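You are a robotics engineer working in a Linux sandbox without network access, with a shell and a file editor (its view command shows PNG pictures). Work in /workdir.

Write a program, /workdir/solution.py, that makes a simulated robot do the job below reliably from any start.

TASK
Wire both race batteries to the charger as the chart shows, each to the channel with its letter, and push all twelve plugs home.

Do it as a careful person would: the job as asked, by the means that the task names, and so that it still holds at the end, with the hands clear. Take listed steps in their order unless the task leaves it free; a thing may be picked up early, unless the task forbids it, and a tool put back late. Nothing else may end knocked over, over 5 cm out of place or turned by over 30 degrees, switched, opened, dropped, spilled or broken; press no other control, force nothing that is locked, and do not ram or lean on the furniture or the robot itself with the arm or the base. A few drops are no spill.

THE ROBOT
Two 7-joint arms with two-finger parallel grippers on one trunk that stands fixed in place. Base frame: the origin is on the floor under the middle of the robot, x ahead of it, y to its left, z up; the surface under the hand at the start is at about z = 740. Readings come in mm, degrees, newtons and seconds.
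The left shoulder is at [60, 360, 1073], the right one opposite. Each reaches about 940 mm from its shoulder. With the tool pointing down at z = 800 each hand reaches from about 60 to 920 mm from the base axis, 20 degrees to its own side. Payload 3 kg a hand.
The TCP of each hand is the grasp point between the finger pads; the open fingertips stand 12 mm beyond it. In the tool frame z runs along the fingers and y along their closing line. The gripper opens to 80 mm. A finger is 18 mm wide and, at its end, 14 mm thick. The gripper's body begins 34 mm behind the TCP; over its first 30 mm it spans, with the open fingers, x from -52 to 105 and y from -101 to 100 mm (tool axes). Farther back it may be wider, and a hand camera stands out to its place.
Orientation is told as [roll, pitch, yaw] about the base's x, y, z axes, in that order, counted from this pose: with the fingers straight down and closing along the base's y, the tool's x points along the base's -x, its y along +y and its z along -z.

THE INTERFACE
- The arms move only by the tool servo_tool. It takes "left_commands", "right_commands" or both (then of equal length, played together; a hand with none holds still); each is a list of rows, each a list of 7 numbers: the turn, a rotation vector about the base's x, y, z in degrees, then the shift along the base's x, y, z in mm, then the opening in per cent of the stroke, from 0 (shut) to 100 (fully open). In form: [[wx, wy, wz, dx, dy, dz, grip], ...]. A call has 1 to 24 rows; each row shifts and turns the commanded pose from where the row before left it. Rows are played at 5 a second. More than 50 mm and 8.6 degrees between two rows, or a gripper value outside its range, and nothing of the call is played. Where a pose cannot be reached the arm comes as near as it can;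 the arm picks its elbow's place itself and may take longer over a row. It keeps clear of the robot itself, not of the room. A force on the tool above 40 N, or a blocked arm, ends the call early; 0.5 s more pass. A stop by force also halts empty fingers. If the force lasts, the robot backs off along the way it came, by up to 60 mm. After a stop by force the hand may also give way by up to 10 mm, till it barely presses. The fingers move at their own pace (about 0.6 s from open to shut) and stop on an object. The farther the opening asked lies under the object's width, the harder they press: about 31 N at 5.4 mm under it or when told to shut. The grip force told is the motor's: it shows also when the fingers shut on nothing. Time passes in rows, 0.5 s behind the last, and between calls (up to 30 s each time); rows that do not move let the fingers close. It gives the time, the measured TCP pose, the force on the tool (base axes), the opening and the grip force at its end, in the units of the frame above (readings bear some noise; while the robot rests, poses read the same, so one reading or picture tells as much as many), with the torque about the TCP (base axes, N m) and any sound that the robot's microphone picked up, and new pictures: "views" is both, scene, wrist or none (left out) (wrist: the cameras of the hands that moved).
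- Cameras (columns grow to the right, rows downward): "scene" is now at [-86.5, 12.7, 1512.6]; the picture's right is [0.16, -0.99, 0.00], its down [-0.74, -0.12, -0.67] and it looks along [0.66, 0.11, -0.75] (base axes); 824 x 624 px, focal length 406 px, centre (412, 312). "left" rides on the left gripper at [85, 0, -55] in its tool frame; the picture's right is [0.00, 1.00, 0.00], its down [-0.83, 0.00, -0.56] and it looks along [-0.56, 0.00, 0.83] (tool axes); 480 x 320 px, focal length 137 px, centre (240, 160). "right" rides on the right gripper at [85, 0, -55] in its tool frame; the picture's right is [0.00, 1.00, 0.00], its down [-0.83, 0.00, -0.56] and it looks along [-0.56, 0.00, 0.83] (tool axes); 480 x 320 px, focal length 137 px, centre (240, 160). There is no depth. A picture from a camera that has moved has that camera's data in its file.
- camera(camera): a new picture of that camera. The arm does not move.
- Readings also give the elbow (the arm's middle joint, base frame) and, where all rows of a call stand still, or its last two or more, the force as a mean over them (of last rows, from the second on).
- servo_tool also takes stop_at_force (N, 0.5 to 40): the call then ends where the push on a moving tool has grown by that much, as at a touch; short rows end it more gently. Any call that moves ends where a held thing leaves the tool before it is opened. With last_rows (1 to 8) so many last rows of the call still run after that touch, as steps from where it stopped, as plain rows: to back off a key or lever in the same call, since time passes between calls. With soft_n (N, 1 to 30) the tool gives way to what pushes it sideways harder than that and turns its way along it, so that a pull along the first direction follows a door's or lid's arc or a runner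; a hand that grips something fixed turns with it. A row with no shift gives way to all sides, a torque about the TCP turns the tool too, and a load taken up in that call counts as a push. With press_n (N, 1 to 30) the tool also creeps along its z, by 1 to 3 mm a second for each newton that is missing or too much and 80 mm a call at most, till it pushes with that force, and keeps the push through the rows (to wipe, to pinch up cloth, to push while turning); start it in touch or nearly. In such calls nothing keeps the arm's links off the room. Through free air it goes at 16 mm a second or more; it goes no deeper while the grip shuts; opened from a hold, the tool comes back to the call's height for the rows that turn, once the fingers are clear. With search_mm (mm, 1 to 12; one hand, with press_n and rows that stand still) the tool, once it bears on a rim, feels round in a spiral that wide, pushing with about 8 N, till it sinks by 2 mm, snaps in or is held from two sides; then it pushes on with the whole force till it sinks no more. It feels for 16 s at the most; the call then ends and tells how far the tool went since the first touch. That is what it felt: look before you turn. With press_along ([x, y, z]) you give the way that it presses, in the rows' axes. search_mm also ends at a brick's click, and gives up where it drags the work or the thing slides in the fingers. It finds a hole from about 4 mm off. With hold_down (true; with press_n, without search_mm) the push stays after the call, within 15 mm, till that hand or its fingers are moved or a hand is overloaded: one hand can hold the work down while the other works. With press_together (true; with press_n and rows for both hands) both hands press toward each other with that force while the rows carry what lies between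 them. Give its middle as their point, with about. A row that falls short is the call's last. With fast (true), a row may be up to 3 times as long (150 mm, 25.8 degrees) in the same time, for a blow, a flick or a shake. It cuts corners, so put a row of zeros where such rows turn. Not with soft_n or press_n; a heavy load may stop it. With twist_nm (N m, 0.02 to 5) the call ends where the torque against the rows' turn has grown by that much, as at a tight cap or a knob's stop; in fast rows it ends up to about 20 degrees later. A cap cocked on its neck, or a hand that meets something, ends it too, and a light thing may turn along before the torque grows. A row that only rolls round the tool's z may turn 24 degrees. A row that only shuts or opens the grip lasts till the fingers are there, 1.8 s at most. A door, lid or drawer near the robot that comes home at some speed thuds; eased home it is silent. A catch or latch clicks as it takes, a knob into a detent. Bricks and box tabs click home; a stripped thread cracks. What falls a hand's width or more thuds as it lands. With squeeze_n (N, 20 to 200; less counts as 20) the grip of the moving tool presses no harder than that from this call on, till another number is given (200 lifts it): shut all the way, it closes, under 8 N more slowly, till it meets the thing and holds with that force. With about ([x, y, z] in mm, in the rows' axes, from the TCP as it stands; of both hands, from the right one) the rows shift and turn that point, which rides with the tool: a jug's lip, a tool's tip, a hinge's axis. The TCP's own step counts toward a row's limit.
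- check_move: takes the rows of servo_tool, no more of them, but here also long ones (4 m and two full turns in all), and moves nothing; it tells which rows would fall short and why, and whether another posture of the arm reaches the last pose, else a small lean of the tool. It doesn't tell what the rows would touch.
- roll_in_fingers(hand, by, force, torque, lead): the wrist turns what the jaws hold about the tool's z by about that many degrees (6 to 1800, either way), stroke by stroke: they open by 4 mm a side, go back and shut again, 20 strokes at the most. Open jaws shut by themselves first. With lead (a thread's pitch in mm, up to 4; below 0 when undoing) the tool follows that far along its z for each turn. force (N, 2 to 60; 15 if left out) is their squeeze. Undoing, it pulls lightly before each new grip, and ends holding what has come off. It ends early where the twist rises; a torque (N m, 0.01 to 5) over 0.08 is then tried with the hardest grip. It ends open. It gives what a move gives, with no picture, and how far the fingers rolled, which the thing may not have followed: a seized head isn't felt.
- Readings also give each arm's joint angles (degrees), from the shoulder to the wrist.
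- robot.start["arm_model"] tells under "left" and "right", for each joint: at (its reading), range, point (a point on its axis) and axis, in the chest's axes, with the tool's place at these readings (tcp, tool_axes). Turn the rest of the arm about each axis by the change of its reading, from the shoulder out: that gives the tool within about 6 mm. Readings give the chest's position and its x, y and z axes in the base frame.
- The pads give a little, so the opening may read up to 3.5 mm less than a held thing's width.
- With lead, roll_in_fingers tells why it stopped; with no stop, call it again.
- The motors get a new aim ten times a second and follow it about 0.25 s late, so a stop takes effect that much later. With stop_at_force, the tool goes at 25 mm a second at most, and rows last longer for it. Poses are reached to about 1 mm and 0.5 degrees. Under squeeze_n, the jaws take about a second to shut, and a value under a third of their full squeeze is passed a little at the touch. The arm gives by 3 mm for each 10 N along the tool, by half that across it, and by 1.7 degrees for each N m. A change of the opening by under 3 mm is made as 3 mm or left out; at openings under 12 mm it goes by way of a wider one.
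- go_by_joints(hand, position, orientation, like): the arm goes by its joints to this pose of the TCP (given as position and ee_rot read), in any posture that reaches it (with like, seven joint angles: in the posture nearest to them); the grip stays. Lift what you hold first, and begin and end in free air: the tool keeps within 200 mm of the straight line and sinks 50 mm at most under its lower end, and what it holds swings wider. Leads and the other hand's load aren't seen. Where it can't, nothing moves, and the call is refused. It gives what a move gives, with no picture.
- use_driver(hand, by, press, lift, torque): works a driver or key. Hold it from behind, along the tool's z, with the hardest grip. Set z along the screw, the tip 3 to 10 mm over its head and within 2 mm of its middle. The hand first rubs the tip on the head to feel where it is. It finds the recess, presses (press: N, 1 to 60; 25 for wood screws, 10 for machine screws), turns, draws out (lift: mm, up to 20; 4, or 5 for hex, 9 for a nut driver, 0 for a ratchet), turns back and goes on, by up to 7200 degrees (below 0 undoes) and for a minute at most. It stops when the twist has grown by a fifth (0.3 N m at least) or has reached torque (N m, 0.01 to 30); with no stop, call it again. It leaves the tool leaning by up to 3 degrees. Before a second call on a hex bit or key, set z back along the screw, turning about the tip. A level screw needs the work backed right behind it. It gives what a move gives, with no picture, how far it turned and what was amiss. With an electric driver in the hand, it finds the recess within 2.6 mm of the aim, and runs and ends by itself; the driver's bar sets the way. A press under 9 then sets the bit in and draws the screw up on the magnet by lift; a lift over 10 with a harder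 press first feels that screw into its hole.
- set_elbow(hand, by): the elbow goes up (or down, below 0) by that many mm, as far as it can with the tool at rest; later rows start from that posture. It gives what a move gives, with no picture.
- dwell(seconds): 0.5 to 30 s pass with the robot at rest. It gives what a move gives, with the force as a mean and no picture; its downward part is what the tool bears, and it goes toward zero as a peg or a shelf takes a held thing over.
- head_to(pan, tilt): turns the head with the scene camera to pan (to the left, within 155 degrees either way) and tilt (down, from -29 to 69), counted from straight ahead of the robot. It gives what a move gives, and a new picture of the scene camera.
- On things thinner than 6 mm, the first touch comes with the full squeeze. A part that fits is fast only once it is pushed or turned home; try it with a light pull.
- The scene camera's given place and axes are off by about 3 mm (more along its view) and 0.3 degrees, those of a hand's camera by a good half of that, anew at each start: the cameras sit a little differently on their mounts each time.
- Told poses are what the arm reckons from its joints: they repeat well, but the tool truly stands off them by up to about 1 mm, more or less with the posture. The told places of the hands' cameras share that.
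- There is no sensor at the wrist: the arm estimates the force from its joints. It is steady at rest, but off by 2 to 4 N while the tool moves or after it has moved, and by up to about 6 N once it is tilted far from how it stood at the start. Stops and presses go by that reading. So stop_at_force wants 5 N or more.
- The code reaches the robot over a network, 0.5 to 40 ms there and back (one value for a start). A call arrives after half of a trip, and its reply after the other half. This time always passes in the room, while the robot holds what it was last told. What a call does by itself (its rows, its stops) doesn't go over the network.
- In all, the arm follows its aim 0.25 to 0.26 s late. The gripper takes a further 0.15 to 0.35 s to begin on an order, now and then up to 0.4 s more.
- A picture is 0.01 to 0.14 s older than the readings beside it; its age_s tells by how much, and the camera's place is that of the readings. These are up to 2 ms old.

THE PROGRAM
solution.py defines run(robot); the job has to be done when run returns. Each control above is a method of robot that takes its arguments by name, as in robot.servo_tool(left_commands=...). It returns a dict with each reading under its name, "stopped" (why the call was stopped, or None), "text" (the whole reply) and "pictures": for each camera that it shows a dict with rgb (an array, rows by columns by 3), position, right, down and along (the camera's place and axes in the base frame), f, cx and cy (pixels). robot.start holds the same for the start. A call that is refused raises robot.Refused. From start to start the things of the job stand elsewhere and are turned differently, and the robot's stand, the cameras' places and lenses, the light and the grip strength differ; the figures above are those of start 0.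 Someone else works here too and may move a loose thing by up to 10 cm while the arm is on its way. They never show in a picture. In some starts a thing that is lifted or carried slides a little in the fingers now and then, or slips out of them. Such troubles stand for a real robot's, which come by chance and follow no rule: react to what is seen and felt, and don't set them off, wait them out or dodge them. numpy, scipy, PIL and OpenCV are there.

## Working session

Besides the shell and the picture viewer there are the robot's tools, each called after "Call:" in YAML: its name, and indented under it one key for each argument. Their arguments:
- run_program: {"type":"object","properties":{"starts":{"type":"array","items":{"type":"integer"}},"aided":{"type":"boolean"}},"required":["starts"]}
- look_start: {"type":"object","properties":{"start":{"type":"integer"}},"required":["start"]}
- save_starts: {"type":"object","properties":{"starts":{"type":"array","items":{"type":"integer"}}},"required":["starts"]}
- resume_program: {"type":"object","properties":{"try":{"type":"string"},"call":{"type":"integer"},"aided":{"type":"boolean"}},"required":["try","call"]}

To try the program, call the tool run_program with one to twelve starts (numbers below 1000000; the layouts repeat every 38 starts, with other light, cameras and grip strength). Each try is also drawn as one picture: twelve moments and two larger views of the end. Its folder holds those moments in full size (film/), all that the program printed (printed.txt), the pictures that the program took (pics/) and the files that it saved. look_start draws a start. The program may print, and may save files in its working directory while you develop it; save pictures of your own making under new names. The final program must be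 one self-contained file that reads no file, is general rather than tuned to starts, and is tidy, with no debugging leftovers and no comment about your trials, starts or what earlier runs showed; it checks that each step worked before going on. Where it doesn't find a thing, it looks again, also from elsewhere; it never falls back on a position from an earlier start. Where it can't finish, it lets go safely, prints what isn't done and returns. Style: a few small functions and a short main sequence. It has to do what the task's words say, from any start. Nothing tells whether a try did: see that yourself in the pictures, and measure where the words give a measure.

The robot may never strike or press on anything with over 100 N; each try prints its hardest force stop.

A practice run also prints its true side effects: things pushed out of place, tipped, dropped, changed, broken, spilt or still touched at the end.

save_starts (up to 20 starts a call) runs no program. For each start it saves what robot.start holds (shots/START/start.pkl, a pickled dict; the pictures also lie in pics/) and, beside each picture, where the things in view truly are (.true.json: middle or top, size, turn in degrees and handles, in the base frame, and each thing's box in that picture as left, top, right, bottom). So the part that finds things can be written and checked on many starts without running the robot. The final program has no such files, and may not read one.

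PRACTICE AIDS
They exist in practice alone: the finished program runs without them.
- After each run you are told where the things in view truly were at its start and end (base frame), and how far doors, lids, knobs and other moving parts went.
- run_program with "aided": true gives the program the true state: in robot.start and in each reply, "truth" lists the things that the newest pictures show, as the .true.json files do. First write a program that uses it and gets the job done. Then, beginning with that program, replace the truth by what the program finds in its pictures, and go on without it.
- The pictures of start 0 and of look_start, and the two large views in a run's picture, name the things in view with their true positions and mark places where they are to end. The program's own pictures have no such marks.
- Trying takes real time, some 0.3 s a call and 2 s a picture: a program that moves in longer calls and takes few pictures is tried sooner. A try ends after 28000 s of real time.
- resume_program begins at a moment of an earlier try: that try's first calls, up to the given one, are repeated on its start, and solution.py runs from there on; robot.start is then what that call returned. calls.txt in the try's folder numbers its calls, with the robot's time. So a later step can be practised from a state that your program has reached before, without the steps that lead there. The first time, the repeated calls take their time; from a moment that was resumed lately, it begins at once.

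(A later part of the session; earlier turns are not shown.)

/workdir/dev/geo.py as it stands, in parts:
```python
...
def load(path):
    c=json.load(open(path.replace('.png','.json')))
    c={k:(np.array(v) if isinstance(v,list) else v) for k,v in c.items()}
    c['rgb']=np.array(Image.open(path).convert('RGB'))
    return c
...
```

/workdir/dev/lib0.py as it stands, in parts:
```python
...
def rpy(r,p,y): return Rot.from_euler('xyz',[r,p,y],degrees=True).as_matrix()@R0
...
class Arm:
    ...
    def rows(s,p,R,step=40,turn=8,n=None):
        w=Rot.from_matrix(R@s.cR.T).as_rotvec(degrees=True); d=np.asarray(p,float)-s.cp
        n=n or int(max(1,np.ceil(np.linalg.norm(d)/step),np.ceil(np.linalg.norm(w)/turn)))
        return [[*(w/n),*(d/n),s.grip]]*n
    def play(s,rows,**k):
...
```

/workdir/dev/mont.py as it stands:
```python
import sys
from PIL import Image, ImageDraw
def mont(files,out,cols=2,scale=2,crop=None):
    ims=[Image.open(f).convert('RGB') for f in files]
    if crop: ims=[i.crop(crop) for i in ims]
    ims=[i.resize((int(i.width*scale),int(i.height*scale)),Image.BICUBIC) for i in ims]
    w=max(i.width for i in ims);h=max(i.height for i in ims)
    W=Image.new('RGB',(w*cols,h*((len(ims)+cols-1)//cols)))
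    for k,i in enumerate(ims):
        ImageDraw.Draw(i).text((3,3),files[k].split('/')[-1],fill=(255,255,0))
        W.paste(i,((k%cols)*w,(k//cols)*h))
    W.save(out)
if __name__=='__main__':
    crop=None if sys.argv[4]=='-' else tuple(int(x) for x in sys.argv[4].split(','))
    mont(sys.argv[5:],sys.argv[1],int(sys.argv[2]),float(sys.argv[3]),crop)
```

View /workdir/start0/pics/000_scene.png

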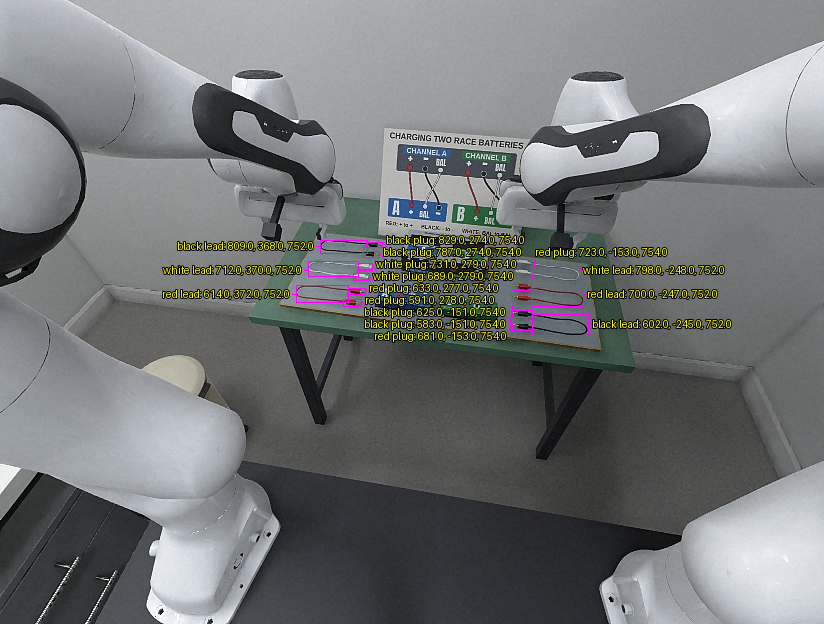

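```bash
cd /workdir; python3 dev/mont.py v/a.png 3 1.3 - runs/004_start0/pics/{004,009,012,015,023,028}_left.png runs/005_start0/pics/{003,006,008}_left.png runs/007_start0/pics/{016,035,038}_left.png; python3 - <<'E'
import json,glob
for f in sorted(glob.glob('runs/004_start0/pics/*left.json'))+sorted(glob.glob('runs/005_start0/pics/*left.json')):
    c=json.load(open(f)); print(f[5:8],f[-13:-10],[round(x) for x in c['position']],[round(x,2) for x in c['along']])
E
python3 -c "
import json
for t in json.load(open('/workdir/shots/0/pics/000_scene.true.json')): print(t)" | cut -c1-260
```

```text
004 000 [439, 341, 1076] [0.56, 0.0, -0.83]
004 004 [555, 280, 906] [0.56, 0.0, -0.83]
004 006 [606, 280, 855] [0.56, 0.0, -0.83]
004 009 [689, 365, 854] [-0.0, -0.57, -0.82]
004 012 [555, 125, 886] [0.56, 0.01, -0.83]
004 015 [595, 125, 855] [0.56, -0.01, -0.83]
004 017 [605, 109, 830] [0.56, 0.0, -0.83]
004 020 [605, 10, 885] [0.56, 0.0, -0.83]
004 023 [610, 9, 830] [0.56, 0.0, -0.83]
004 026 [556, -31, 886] [0.56, 0.0, -0.83]
004 028 [555, -30, 855] [0.56, -0.0, -0.83]
004 032 [555, 126, 955] [0.56, 0.0, -0.83]
005 000 [439, 341, 1076] [0.56, 0.0, -0.83]
005 003 [621, 61, 922] [0.81, 0.0, -0.59]
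005 006 [632, 63, 905] [0.33, -0.01, -0.94]
005 008 [561, 110, 833] [0.81, 0.0, -0.58]
005 010 [559, 110, 798] [0.96, 0.0, -0.28]
005 015 [701, 235, 854] [-0.01, 0.56, -0.83]
005 017 [700, 234, 826] [0.0, 0.56, -0.83]
005 020 [699, 263, 830] [0.0, 0.56, -0.83]
005 023 [665, 269, 825] [0.56, -0.02, -0.83]
005 027 [574, 269, 825] [0.56, 0.01, -0.83]
time_s
things
```

View /workdir/v/a.png

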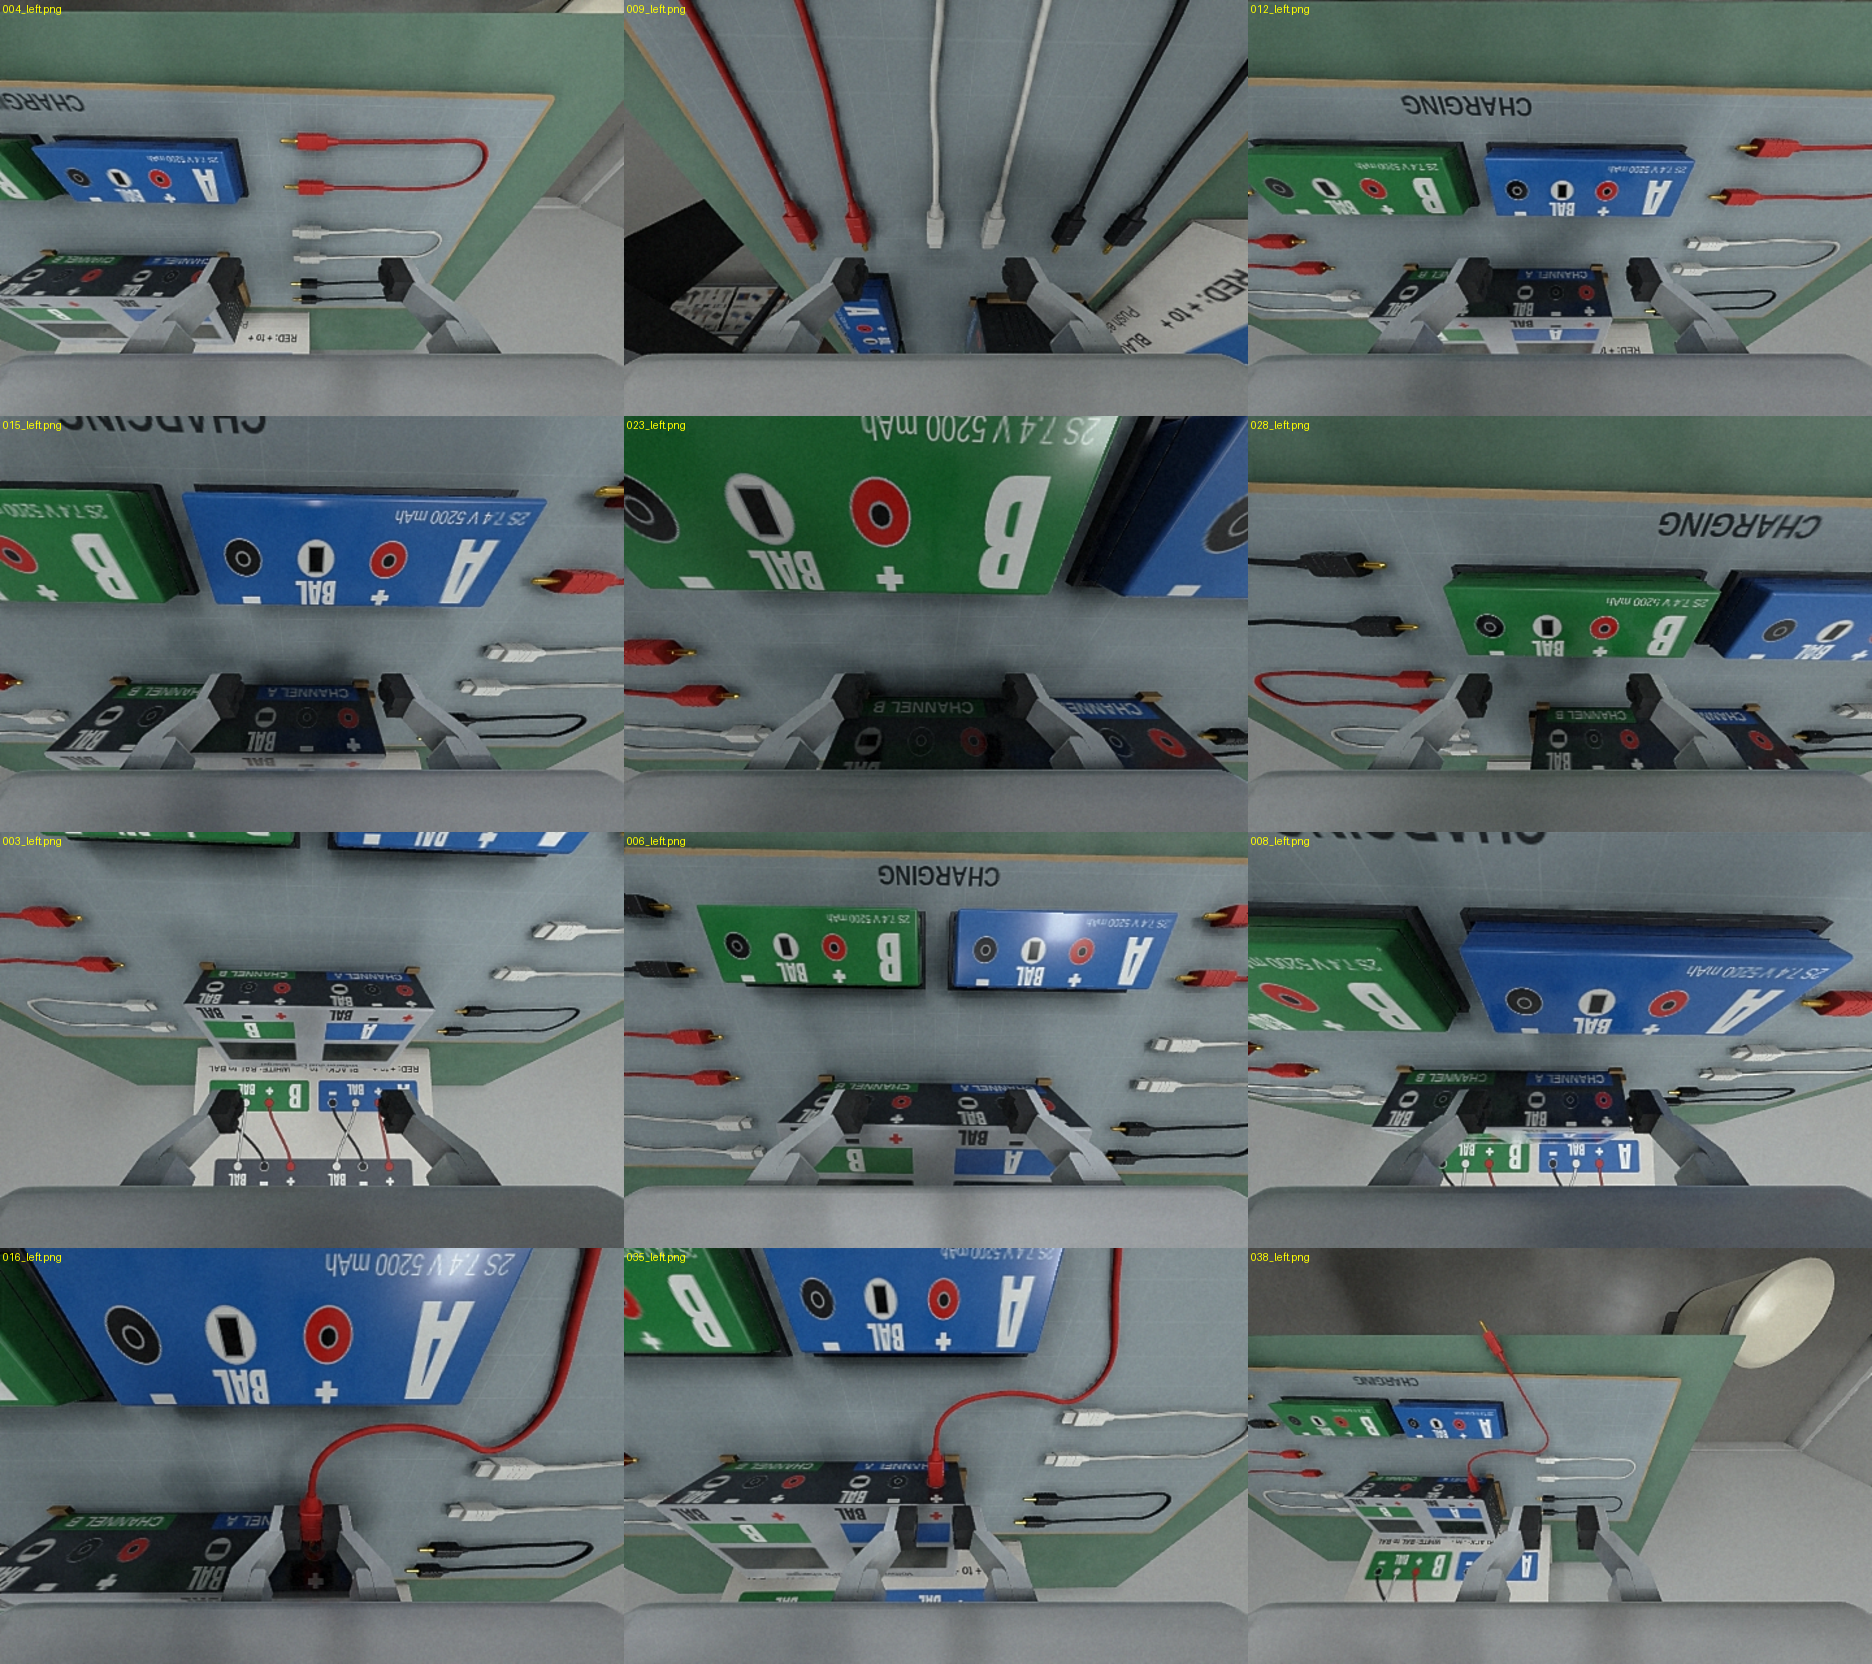

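```bash
cd /workdir; ls runs/009_start38/pics runs/009_start38; python3 dev/mont.py v/a.png 2 1.8 - $(ls runs/009_start38/pics/*left.png | tail -n +2) runs/009_start0/pics/0{07,10,14,69}_left.png; python3 -c "
import json
for t in json.load(open('/workdir/shots/0/pics/000_scene.true.json'))['things']: print(t)" | cut -c1-220; cat runs/009_start38/calls.txt | cut -c1-150 | head -20
```

```text
runs/009_start38:
calls.txt
film
film.png
pics
printed.txt
solution.py

runs/009_start38/pics:
000_left.json
000_left.png
000_right.json
000_right.png
000_scene.json
000_scene.png
012_left.json
012_left.png
015_left.json
015_left.png
065_left.json
065_left.png
{'name': 'red lead', 'centre': [614.0, 372.0, 752.0], 'corners': [[626.0, 429.0, 751.0], [598.0, 429.0, 751.0], [591.0, 301.0, 754.0], [633.0, 300.0, 754.0]], 'top_z': 754.0, 'box': [296, 285, 348, 302]}
{'name': 'red plug', 'centre': [591.0, 278.0, 754.0], 'size': [12.0, 11.0, 47.0], 'yaw': 179.0, 'tilt': 90, 'foot_top_z': [749.0, 760.0], 'box': [343, 299, 361, 306]}
{'name': 'red plug', 'centre': [633.0, 277.0, 754.0], 'size': [12.0, 11.0, 47.0], 'yaw': 179.0, 'tilt': 90, 'foot_top_z': [749.0, 760.0], 'box': [348, 288, 365, 294]}
{'name': 'white lead', 'centre': [712.0, 370.0, 752.0], 'corners': [[728.0, 425.0, 751.0], [700.0, 431.0, 751.0], [689.0, 299.0, 754.0], [731.0, 298.0, 754.0]], 'top_z': 754.0, 'box': [308, 261, 358, 276]}
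{'name': 'white plug', 'centre': [689.0, 279.0, 754.0], 'size': [12.0, 11.0, 41.0], 'yaw': 179.0, 'tilt': 90, 'foot_top_z': [749.0, 760.0], 'box': [353, 273, 369, 280]}
{'name': 'white plug', 'centre': [731.0, 279.0, 754.0], 'size': [12.0, 11.0, 41.0], 'yaw': 179.0, 'tilt': 90, 'foot_top_z': [749.0, 760.0], 'box': [358, 263, 372, 270]}
{'name': 'black lead', 'centre': [809.0, 368.0, 752.0], 'corners': [[826.0, 424.0, 751.0], [791.0, 422.0, 751.0], [787.0, 297.0, 754.0], [829.0, 296.0, 754.0]], 'top_z': 754.0, 'box': [320, 240, 367, 253]}
{'name': 'black plug', 'centre': [787.0, 274.0, 754.0], 'size': [12.0, 11.0, 47.0], 'yaw': 179.0, 'tilt': 90, 'foot_top_z': [749.0, 760.0], 'box': [363, 251, 379, 257]}
{'name': 'black plug', 'centre': [829.0, 274.0, 754.0], 'size': [12.0, 11.0, 47.0], 'yaw': 179.0, 'tilt': 90, 'foot_top_z': [749.0, 760.0], 'box': [366, 242, 382, 247]}
{'name': 'black lead', 'centre': [602.0, -245.0, 752.0], 'corners': [[624.0, -174.0, 754.0], [582.0, -173.0, 754.0], [589.0, -302.0, 751.0], [616.0, -301.0, 751.0]], 'top_z': 754.0, 'box': [532, 314, 588, 335]}
{'name': 'black plug', 'centre': [583.0, -151.0, 754.0], 'size': [12.0, 11.0, 47.0], 'yaw': -1.0, 'tilt': 90, 'foot_top_z': [749.0, 760.0], 'box': [512, 323, 532, 330]}
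{'name': 'black plug', 'centre': [625.0, -151.0, 754.0], 'size': [12.0, 11.0, 47.0], 'yaw': -1.0, 'tilt': 90, 'foot_top_z': [749.0, 760.0], 'box': [512, 310, 532, 317]}
{'name': 'red lead', 'centre': [700.0, -247.0, 752.0], 'corners': [[722.0, -176.0, 754.0], [680.0, -175.0, 754.0], [685.0, -301.0, 751.0], [719.0, -301.0, 751.0]], 'top_z': 754.0, 'box': [531, 287, 583, 306]}
{'name': 'red plug', 'centre': [681.0, -153.0, 754.0], 'size': [12.0, 11.0, 47.0], 'yaw': -1.0, 'tilt': 90, 'foot_top_z': [749.0, 760.0], 'box': [513, 295, 531, 301]}
{'name': 'red plug', 'centre': [723.0, -153.0, 754.0], 'size': [12.0, 11.0, 47.0], 'yaw': -1.0, 'tilt': 90, 'foot_top_z': [749.0, 760.0], 'box': [513, 283, 531, 290]}
{'name': 'white lead', 'centre': [798.0, -248.0, 752.0], 'corners': [[778.0, -177.0, 754.0], [780.0, -300.0, 751.0], [812.0, -305.0, 751.0], [820.0, -178.0, 754.0]], 'top_z': 754.0, 'box': [531, 263, 579, 281]}
1 1.4 s servo_tool
2 4.3 s servo_tool
3 5.9 s servo_tool
4 7.9 s servo_tool
5 9.0 s servo_tool
6 12.0 s servo_tool
7 12.9 s servo_tool
8 13.7 s servo_tool
9 14.4 s servo_tool
10 14.5 s camera
11 15.6 s servo_tool
12 16.7 s servo_tool
13 16.8 s camera
14 19.8 s servo_tool
15 20.8 s servo_tool
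16 21.5 s servo_tool
17 23.0 s servo_tool
18 24.3 s servo_tool
19 25.0 s servo_tool
20 25.8 s servo_tool
```

View /workdir/v/a.png

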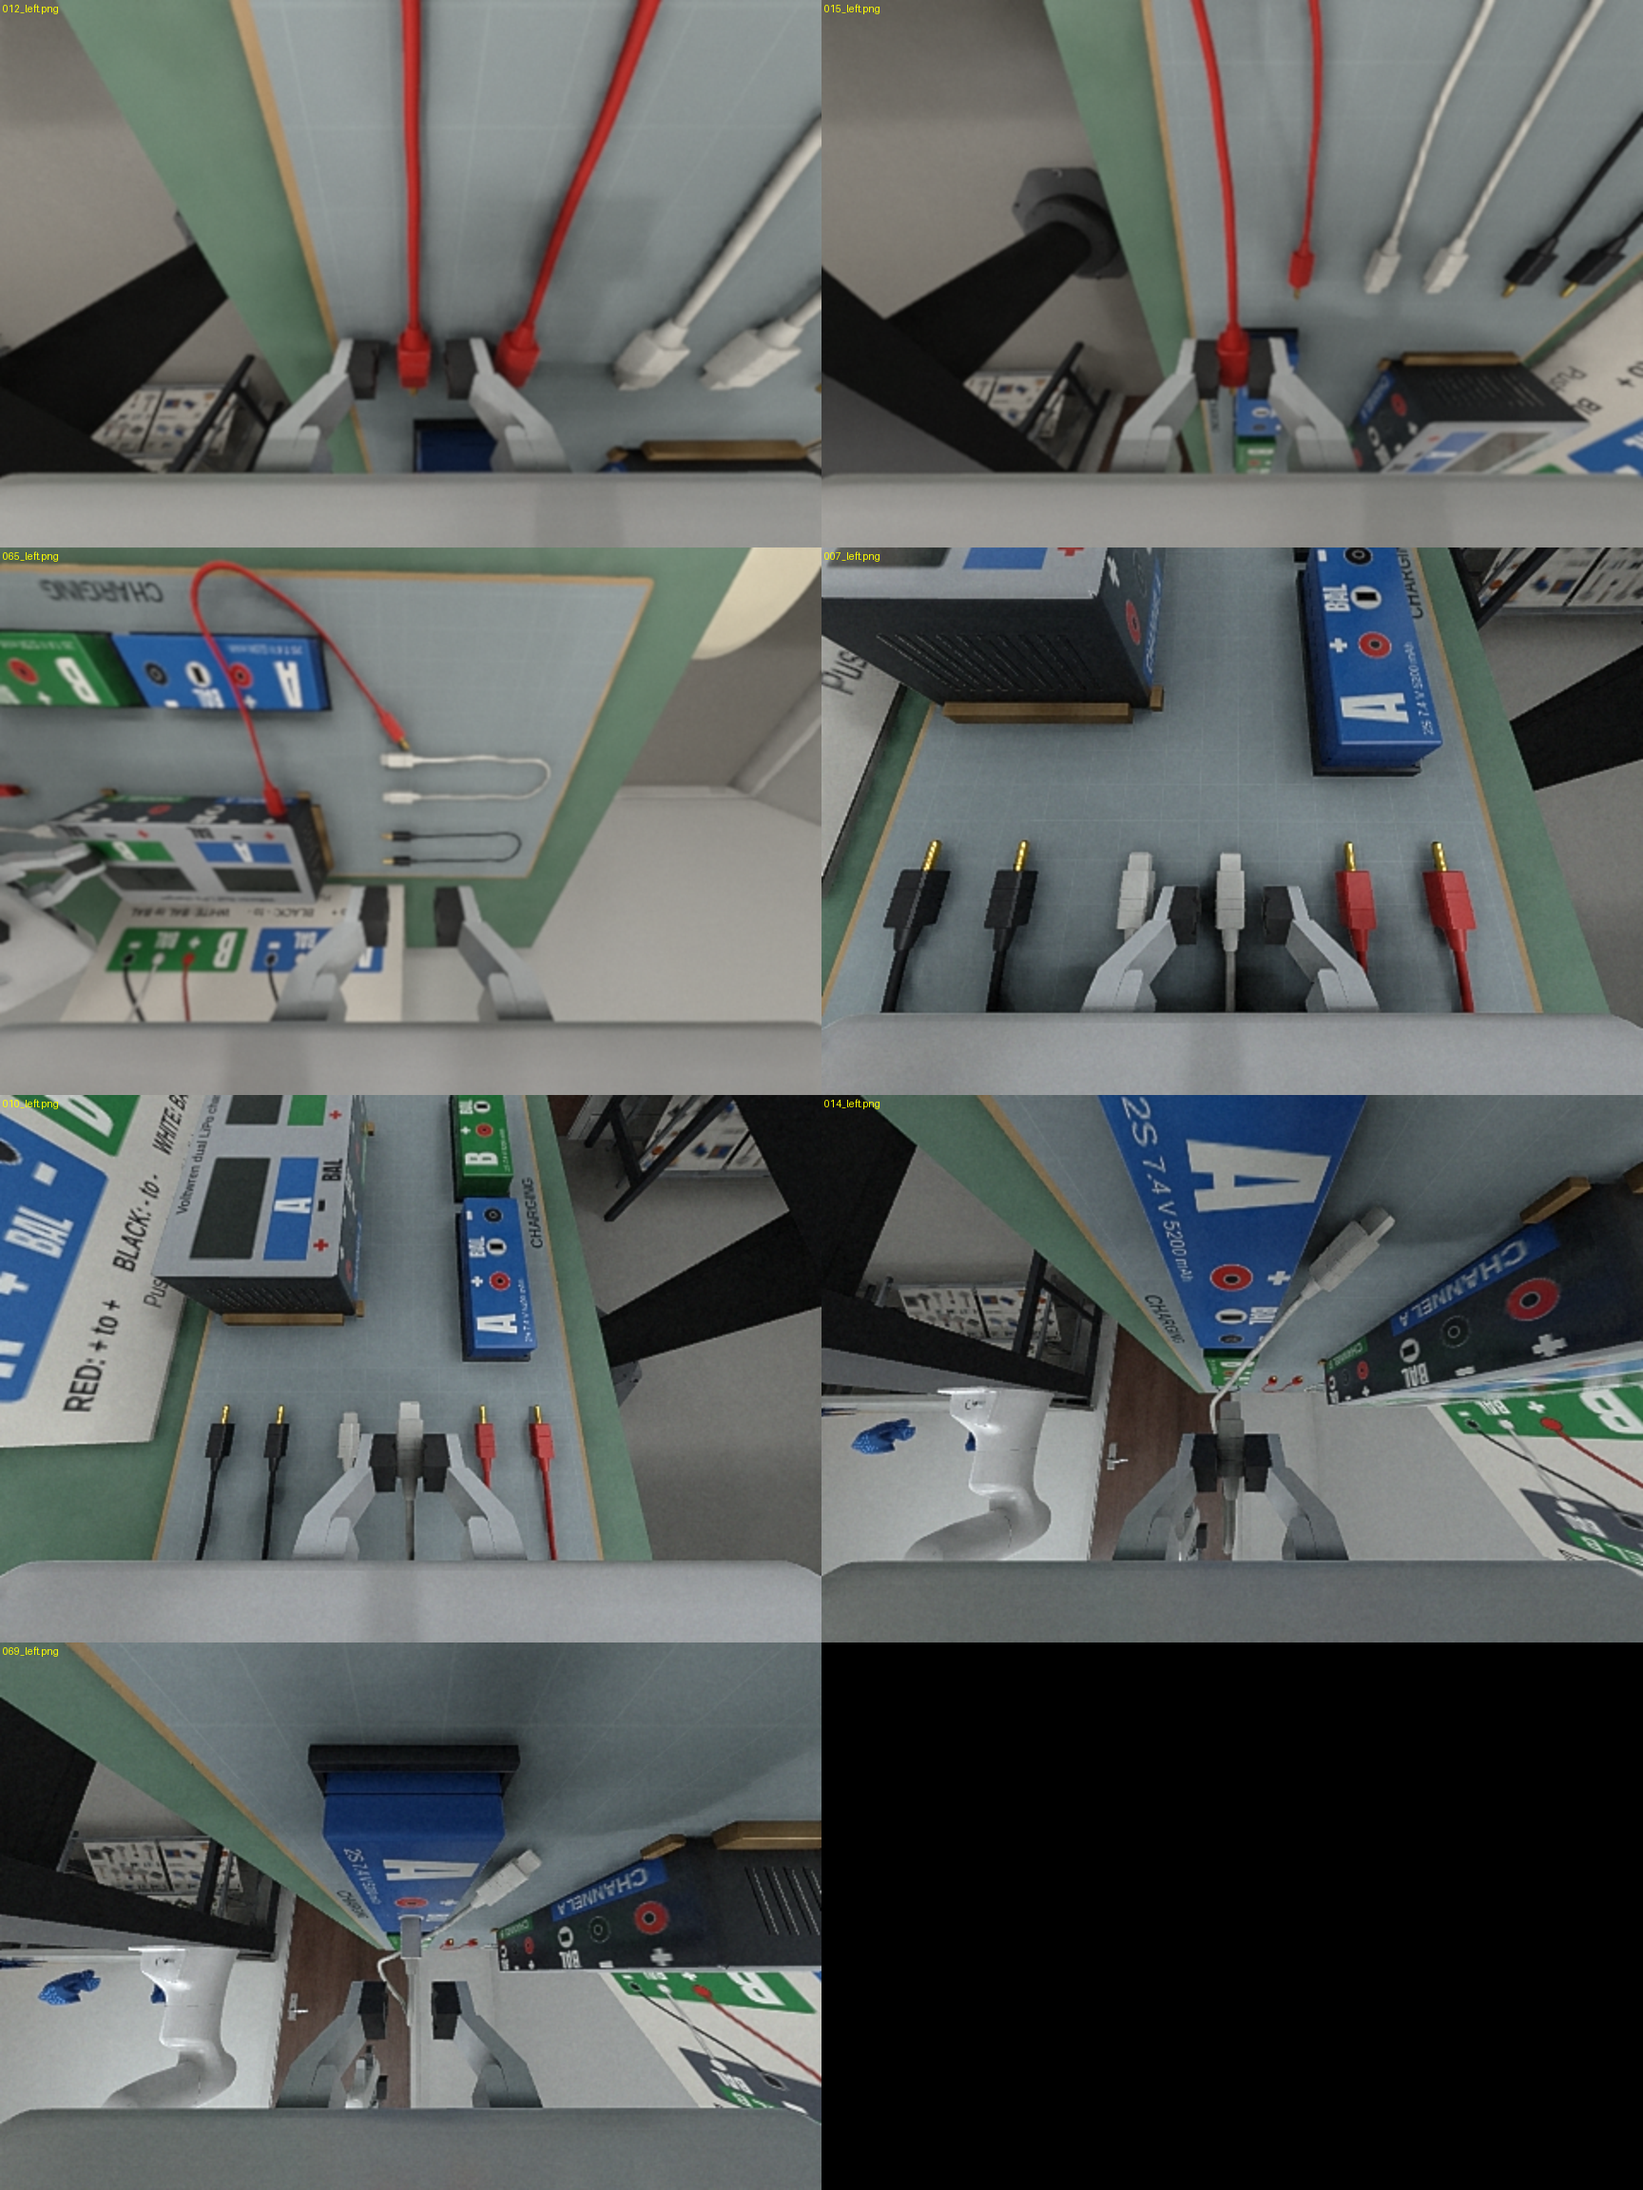

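```bash
cd /workdir; grep -n search dev/e*.py | cut -c1-220; python3 - <<'E'
import json,pickle,numpy as np
np.set_printoptions(suppress=True,precision=1,linewidth=200)
s=pickle.load(open('shots/0/start.pkl','rb')); print(s['arm_model']['left'])
for k in range(38):
    T=json.load(open(f'shots/{k}/pics/000_scene.true.json'))['things']
    P=[t for t in T if t['name'].endswith('plug')]
    b=[t for t in T if 'plug' not in t['name'] and 'lead' not in t['name']]
    if k==0: print([(t['name'],t['centre'],t.get('size')) for t in b])
    mid=np.mean([t['centre'] for t in T if 'batter' in t['name']] or [[0,0,0]],0)
    L=sorted([t['centre'] for t in P if t['name']=='black plug' and t['yaw']**2>8100]); R=sorted([t['centre'] for t in P if t['name']=='white plug' and t['yaw']**2<8100])
    print(k,L[:1],[round(np.hypot(c[0]-60,c[1]-360)) for c in L[:1]],R[:1],[round(np.hypot(c[0]-60,c[1]+360)) for c in R[:1]],end=' | ')
E
cat > dev/e7.py <<'E'
def run(robot):
    L=Arm(robot,'left')
    def chk(tag,*path):
        p,R=L.cp,L.cR; rows=[]
        for q in path:
            Rq=rpy(0,q[4],q[3]); rows.append([*Rot.from_matrix(Rq@R.T).as_rotvec(degrees=True),*(np.array(q[:3])-p),50]); p,R=np.array(q[:3],float),Rq
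        t=time.time(); r=robot.check_move(left_commands=[[float(x) for x in q] for q in rows]); print(tag,{k:v for k,v in r.items() if k!='pictures'})
    chk('ok',(650,250,860,-60,0),(650,250,760,-90,0))
    chk('far',(850,85,860,-60,0),(880,85,756,-90,0))
    chk('yaw',(650,250,860,80,0),(650,250,860,160,0))
    chk('front high',(615,130,860,-90,20),(615,130,860,-180,65),(615,130,793,-180,65))
    chk('side high',(615,130,860,45,20),(615,130,860,90,60),(615,130,793,90,60))
    chk('other hand',(559,0,1030,0,0),(559,-100,1030,0,0))
    r=L.play([[0,0,0,0,0,-20,100]],views='wrist'); print(r['text'])
E
(cat dev/lib0.py; echo import time; cat dev/e7.py) > solution.py
```

```text
dev/e5.py:14:    r=A.play([[0]*6+[0]]*3,press_n=9,search_mm=4,press_along=list(a)); A.say('search'); print(r['text'].split('\n')[:3], 'depth',(A.p-home)@a)
{'at': [1.2, -10.63, 1.1, 138.6, 0.25, 52.02, 2.14], 'range': [[-164.0, 164.0], [-99.0, 99.0], [-164.0, 164.0], [6.0, 174.0], [-164.0, 164.0], [-33.0, 179.0], [-209.0, 119.0]], 'point': [[60.0, 360.0, 0.0], [60.0, 360.0, 0.0], [1.7, 361.2, 310.6], [82.8, 357.9, 325.8], [436.0, 344.5, 154.6], [436.0, 344.5, 154.6], [523.9, 341.2, 47.6]], 'axis': [[0.0, 0.0, -1.0], [0.021, 0.9998, 0.0], [0.1844, -0.0039, -0.9828], [0.0398, 0.9992, 0.0035], [-0.7878, 0.0292, 0.6153], [0.0371, 0.9993, 0.0001], [-0.0001, -0.0001, 1.0]], 'slides': [False, False, False, False, False, False, False], 'tcp': [523.9, 341.2, -52.4], 'tool_axes': [[-1.0, -0.0001, -0.0001], [-0.0001, 1.0, 0.0001], [0.0001, 0.0001, -1.0]]}
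[]
0 [[787.0, 274.0, 754.0]] [732] [] [] | 1 [[765.0, 180.0, 754.0]] [728] [] [] | 2 [[764.0, 163.0, 754.0]] [731] [] [] | 3 [[789.0, 193.0, 754.0]] [748] [] [] | 4 [[826.0, 248.0, 754.0]] [774] [] [] | 5 [[825.0, 190.0, 754.0]] [784] [] [] | 6 [[767.0, 265.0, 754.0]] [713] [] [] | 7 [[774.0, 279.0, 754.0]] [719] [] [] | 8 [[770.0, 198.0, 754.0]] [728] [] [] | 9 [[776.0, 268.0, 754.0]] [722] [] [] | 10 [[777.0, 275.0, 754.0]] [722] [] [] | 11 [[770.0, 165.0, 754.0]] [736] [] [] | 12 [[780.0, 241.0, 754.0]] [730] [] [] | 13 [[835.0, 210.0, 754.0]] [789] [] [] | 14 [[765.0, 345.0, 754.0]] [705] [] [] | 15 [[772.0, 208.0, 754.0]] [728] [] [] | 16 [[772.0, 266.0, 754.0]] [718] [] [] | 17 [[791.0, 325.0, 754.0]] [732] [] [] | 18 [[839.0, 268.0, 754.0]] [784] [] [] | 19 [[772.0, 187.0, 754.0]] [733] [] [] | 20 [[824.0, 198.0, 754.0]] [781] [] [] | 21 [[776.0, 303.0, 754.0]] [718] [] [] | 22 [[777.0, 201.0, 754.0]] [734] [] [] | 23 [[834.0, 215.0, 754.0]] [787] [] [] | 24 [[837.0, 248.0, 754.0]] [785] [] [] | 25 [[830.0, 174.0, 754.0]] [792] [] [] | 26 [[824.0, 236.0, 754.0]] [774] [] [] | 27 [[770.0, 197.0, 754.0]] [728] [] [] | 28 [[789.0, 151.0, 754.0]] [758] [] [] | 29 [[789.0, 109.0, 754.0]] [771] [] [] | 30 [[832.0, 182.0, 754.0]] [792] [] [] | 31 [[820.0, 161.0, 754.0]] [786] [] [] | 32 [[817.0, 284.0, 754.0]] [761] [] [] | 33 [[770.0, 84.0, 754.0]] [762] [] [] | 34 [[781.0, 158.0, 754.0]] [749] [] [] | 35 [[783.0, 93.0, 754.0]] [771] [] [] | 36 [[773.0, 178.0, 754.0]] [736] [] [] | 37 [[834.0, 225.0, 754.0]] [786] [] [] | 
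```

Call:
run_program:
  starts: [0]
  aided: true

```text
start 0: the program ran to its end; ended at 1 s after 7 calls; force stops 0; side effects: none; picture: runs/010_start0/film.png
truly, at the start (base frame, mm): red lead middle [614.0, 372.0, 752.0]; red plug middle [591.0, 278.0, 754.0], turned 179.0 degrees; red plug middle [633.0, 277.0, 754.0], turned 179.0 degrees; white lead middle [712.0, 370.0, 752.0]; white plug middle [689.0, 279.0, 754.0], turned 179.0 degrees; white plug middle [731.0, 279.0, 754.0], turned 179.0 degrees; black lead middle [809.0, 368.0, 752.0]; black plug middle [787.0, 274.0, 754.0], turned 179.0 degrees; black plug middle [829.0, 274.0, 754.0], turned 179.0 degrees; black lead middle [602.0, -245.0, 752.0]; black plug middle [583.0, -151.0, 754.0], turned -1.0 degrees; black plug middle [625.0, -151.0, 754.0], turned -1.0 degrees; red lead middle [700.0, -247.0, 752.0]; red plug middle [681.0, -153.0, 754.0], turned -1.0 degrees; red plug middle [723.0, -153.0, 754.0], turned -1.0 degrees; white lead middle [798.0, -248.0, 752.0]
truly, at the end (base frame, mm): red lead middle [614.0, 372.0, 752.0]; red plug middle [591.0, 278.0, 754.0], turned 179.0 degrees; red plug middle [633.0, 277.0, 754.0], turned 179.0 degrees; white lead middle [712.0, 370.0, 752.0]; white plug middle [689.0, 279.0, 754.0], turned 179.0 degrees; white plug middle [731.0, 279.0, 754.0], turned 179.0 degrees; black lead middle [809.0, 368.0, 752.0]; black plug middle [787.0, 274.0, 754.0], turned 179.0 degrees; black plug middle [829.0, 274.0, 754.0], turned 179.0 degrees; black lead middle [602.0, -245.0, 752.0]; black plug middle [583.0, -151.0, 754.0], turned -1.0 degrees; black plug middle [625.0, -151.0, 754.0], turned -1.0 degrees; red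 lead middle [700.0, -247.0, 752.0]; red plug middle [681.0, -153.0, 754.0], turned -1.0 degrees; red plug middle [723.0, -153.0, 754.0], turned -1.0 degrees; white lead middle [798.0, -248.0, 752.0]
0, 760.0]}, {'name': 'white plug', 'centre': [731.0, 279.0, 754.0], 'size': [12.0, 11.0, 41.0], 'yaw': 179.0, 'tilt': 90, 'foot_top_z': [749.0, 760.0]}, {'name': 'black lead', 'centre': [809.0, 368.0, 752.0], 'corners': [[826.0, 424.0, 751.0], [791.0, 422.0, 751.0], [787.0, 297.0, 754.0], [829.0, 296.0, 754.0]], 'top_z': 754.0}, {'name': 'black plug', 'centre': [787.0, 274.0, 754.0], 'size': [12.0, 11.0, 47.0], 'yaw': 179.0, 'tilt': 90, 'foot_top_z': [749.0, 760.0]}, {'name': 'black plug', 'centre': [829.0, 274.0, 754.0], 'size': [12.0, 11.0, 47.0], 'yaw': 179.0, 'tilt': 90, 'foot_top_z': [749.0, 760.0]}, {'name': 'black lead', 'centre': [602.0, -245.0, 752.0], 'corners': [[624.0, -174.0, 754.0], [582.0, -173.0, 754.0], [589.0, -302.0, 751.0], [616.0, -301.0, 751.0]], 'top_z': 754.0}, {'name': 'black plug', 'centre': [583.0, -151.0, 754.0], 'size': [12.0, 11.0, 47.0], 'yaw': -1.0, 'tilt': 90, 'foot_top_z': [749.0, 760.0]}, {'name': 'black plug', 'centre': [625.0, -151.0, 754.0], 'size': [12.0, 11.0, 47.0], 'yaw': -1.0, 'tilt': 90, 'foot_top_z': [749.0, 760.0]}, {'name': 'red lead', 'centre': [700.0, -247.0, 752.0], 'corners': [[722.0, -176.0, 754.0], [680.0, -175.0, 754.0], [685.0, -301.0, 751.0], [719.0, -301.0, 751.0]], 'top_z': 754.0}, {'name': 'red plug', 'centre': [681.0, -153.0, 754.0], 'size': [12.0, 11.0, 47.0], 'yaw': -1.0, 'tilt': 90, 'foot_top_z': [749.0, 760.0]}, {'name': 'red plug', 'centre': [723.0, -153.0, 754.0], 'size': [12.0, 11.0, 47.0], 'yaw': -1.0, 'tilt': 90, 'foot_top_z': [749.0, 760.0]}, {'name': 'white lead', 'centre': [798.0, -248.0, 752.0], 'corners':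 [[778.0, -177.0, 754.0], [780.0, -300.0, 751.0], [812.0, -305.0, 751.0], [820.0, -178.0, 754.0]], 'top_z': 754.0}]}
clock: 1.0
left_position: [523.8, 341.1, 1000.7]
left_ee_rot: [0.0, 0.0, 0.0]
left_wrist_force: [-1.9, 0.1, 0.9]
left_torque: [0.11, -0.22, 0.05]
left_finger_gap: 79.9
left_gripper_force: 0.0
left_joint angles: [1.2, -8.9, 1.1, 140.0, 0.2, 48.9, 2.2]
left_elbow: [93.0, 358.1, 1398.1]
right_position: [558.9, -139.5, 1033.1]
right_ee_rot: [0.0, 0.0, 0.1]
right_wrist_force: [-0.2, 0.2, 0.2]
right_torque: [-0.03, -0.02, 0.09]
right_finger_gap: 79.9
right_gripper_force: 0.0
right_joint angles: [19.4, 1.9, 4.5, 122.0, -0.2, 56.2, 23.9]
right_elbow: [145.1, -323.0, 1386.2]
left joints allow a turn about the tool's z of: [210.0, -120.0]
chest position: [-0.3, 0.0, 1073.1]
chest axes: [[1.0, 0.0, 0.0001], [0.0, 1.0, 0.0001], [-0.0001, -0.0001, 1.0]]
head pan, tilt: [9.3, 48.2]
```

```bash
cd /workdir; grep -v "^{\|truth" runs/010_start0/printed.txt | cut -c1-900 | head -12; python3 - <<'E'
import re
for l in open('/workdir/runs/010_start0/printed.txt'):
    if l.split(' {')[0] in('ok','far','yaw','front high','side high','other hand'):
        print(re.sub(r"truth.*","",l)[:900])
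E
```

```text
clock: 1.0
left_position: [523.8, 341.1, 1000.7]
left_ee_rot: [0.0, 0.0, 0.0]
left_wrist_force: [-1.9, 0.1, 0.9]
left_torque: [0.11, -0.22, 0.05]
left_finger_gap: 79.9
left_gripper_force: 0.0
left_joint angles: [1.2, -8.9, 1.1, 140.0, 0.2, 48.9, 2.2]
left_elbow: [93.0, 358.1, 1398.1]
right_position: [558.9, -139.5, 1033.1]
right_ee_rot: [0.0, 0.0, 0.1]
right_wrist_force: [-0.2, 0.2, 0.2]
ok {'stopped': None, 'text': 'every row is in reach', 'every row is in reach': '', '

far {'stopped': None, 'text': 'left hand would fall short: row 1, 2 (row 1: the arm is stretched; short by 33.0 mm and 4.0 degrees; no clear posture reaches the last pose from here)', 'left hand would fall short': 'row 1, 2 (row 1: the arm is stretched; short by 33.0 mm and 4.0 degrees; no clear posture reaches the last pose from here)', '

yaw {'stopped': None, 'text': 'left hand would fall short: row 2 (row 2: joint 7 at its end (1 is at the shoulder); short by 0.0 mm and 9.0 degrees; another posture of the arm reaches the last pose)', 'left hand would fall short': 'row 2 (row 2: joint 7 at its end (1 is at the shoulder); short by 0.0 mm and 9.0 degrees; another posture of the arm reaches the last pose)', '

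front high {'stopped': None, 'text': 'every row is in reach', 'every row is in reach': '', '

side high {'stopped': None, 'text': 'every row is in reach', 'every row is in reach': '', '

other hand {'stopped': None, 'text': 'left hand would fall short: row 2 (row 2: the arm would meet the other arm; short by 60.0 mm and 0.0 degrees; no clear posture reaches the last pose from here; it does with the tool turned by [-30.0, 0.0, 0.0] degrees about the base axes)', 'left hand would fall short': 'row 2 (row 2: the arm would meet the other arm; short by 60.0 mm and 0.0 degrees; no clear posture reaches the last pose from here; it does with the tool turned by [-30.0, 0.0, 0.0] degrees about the base axes)', '
```

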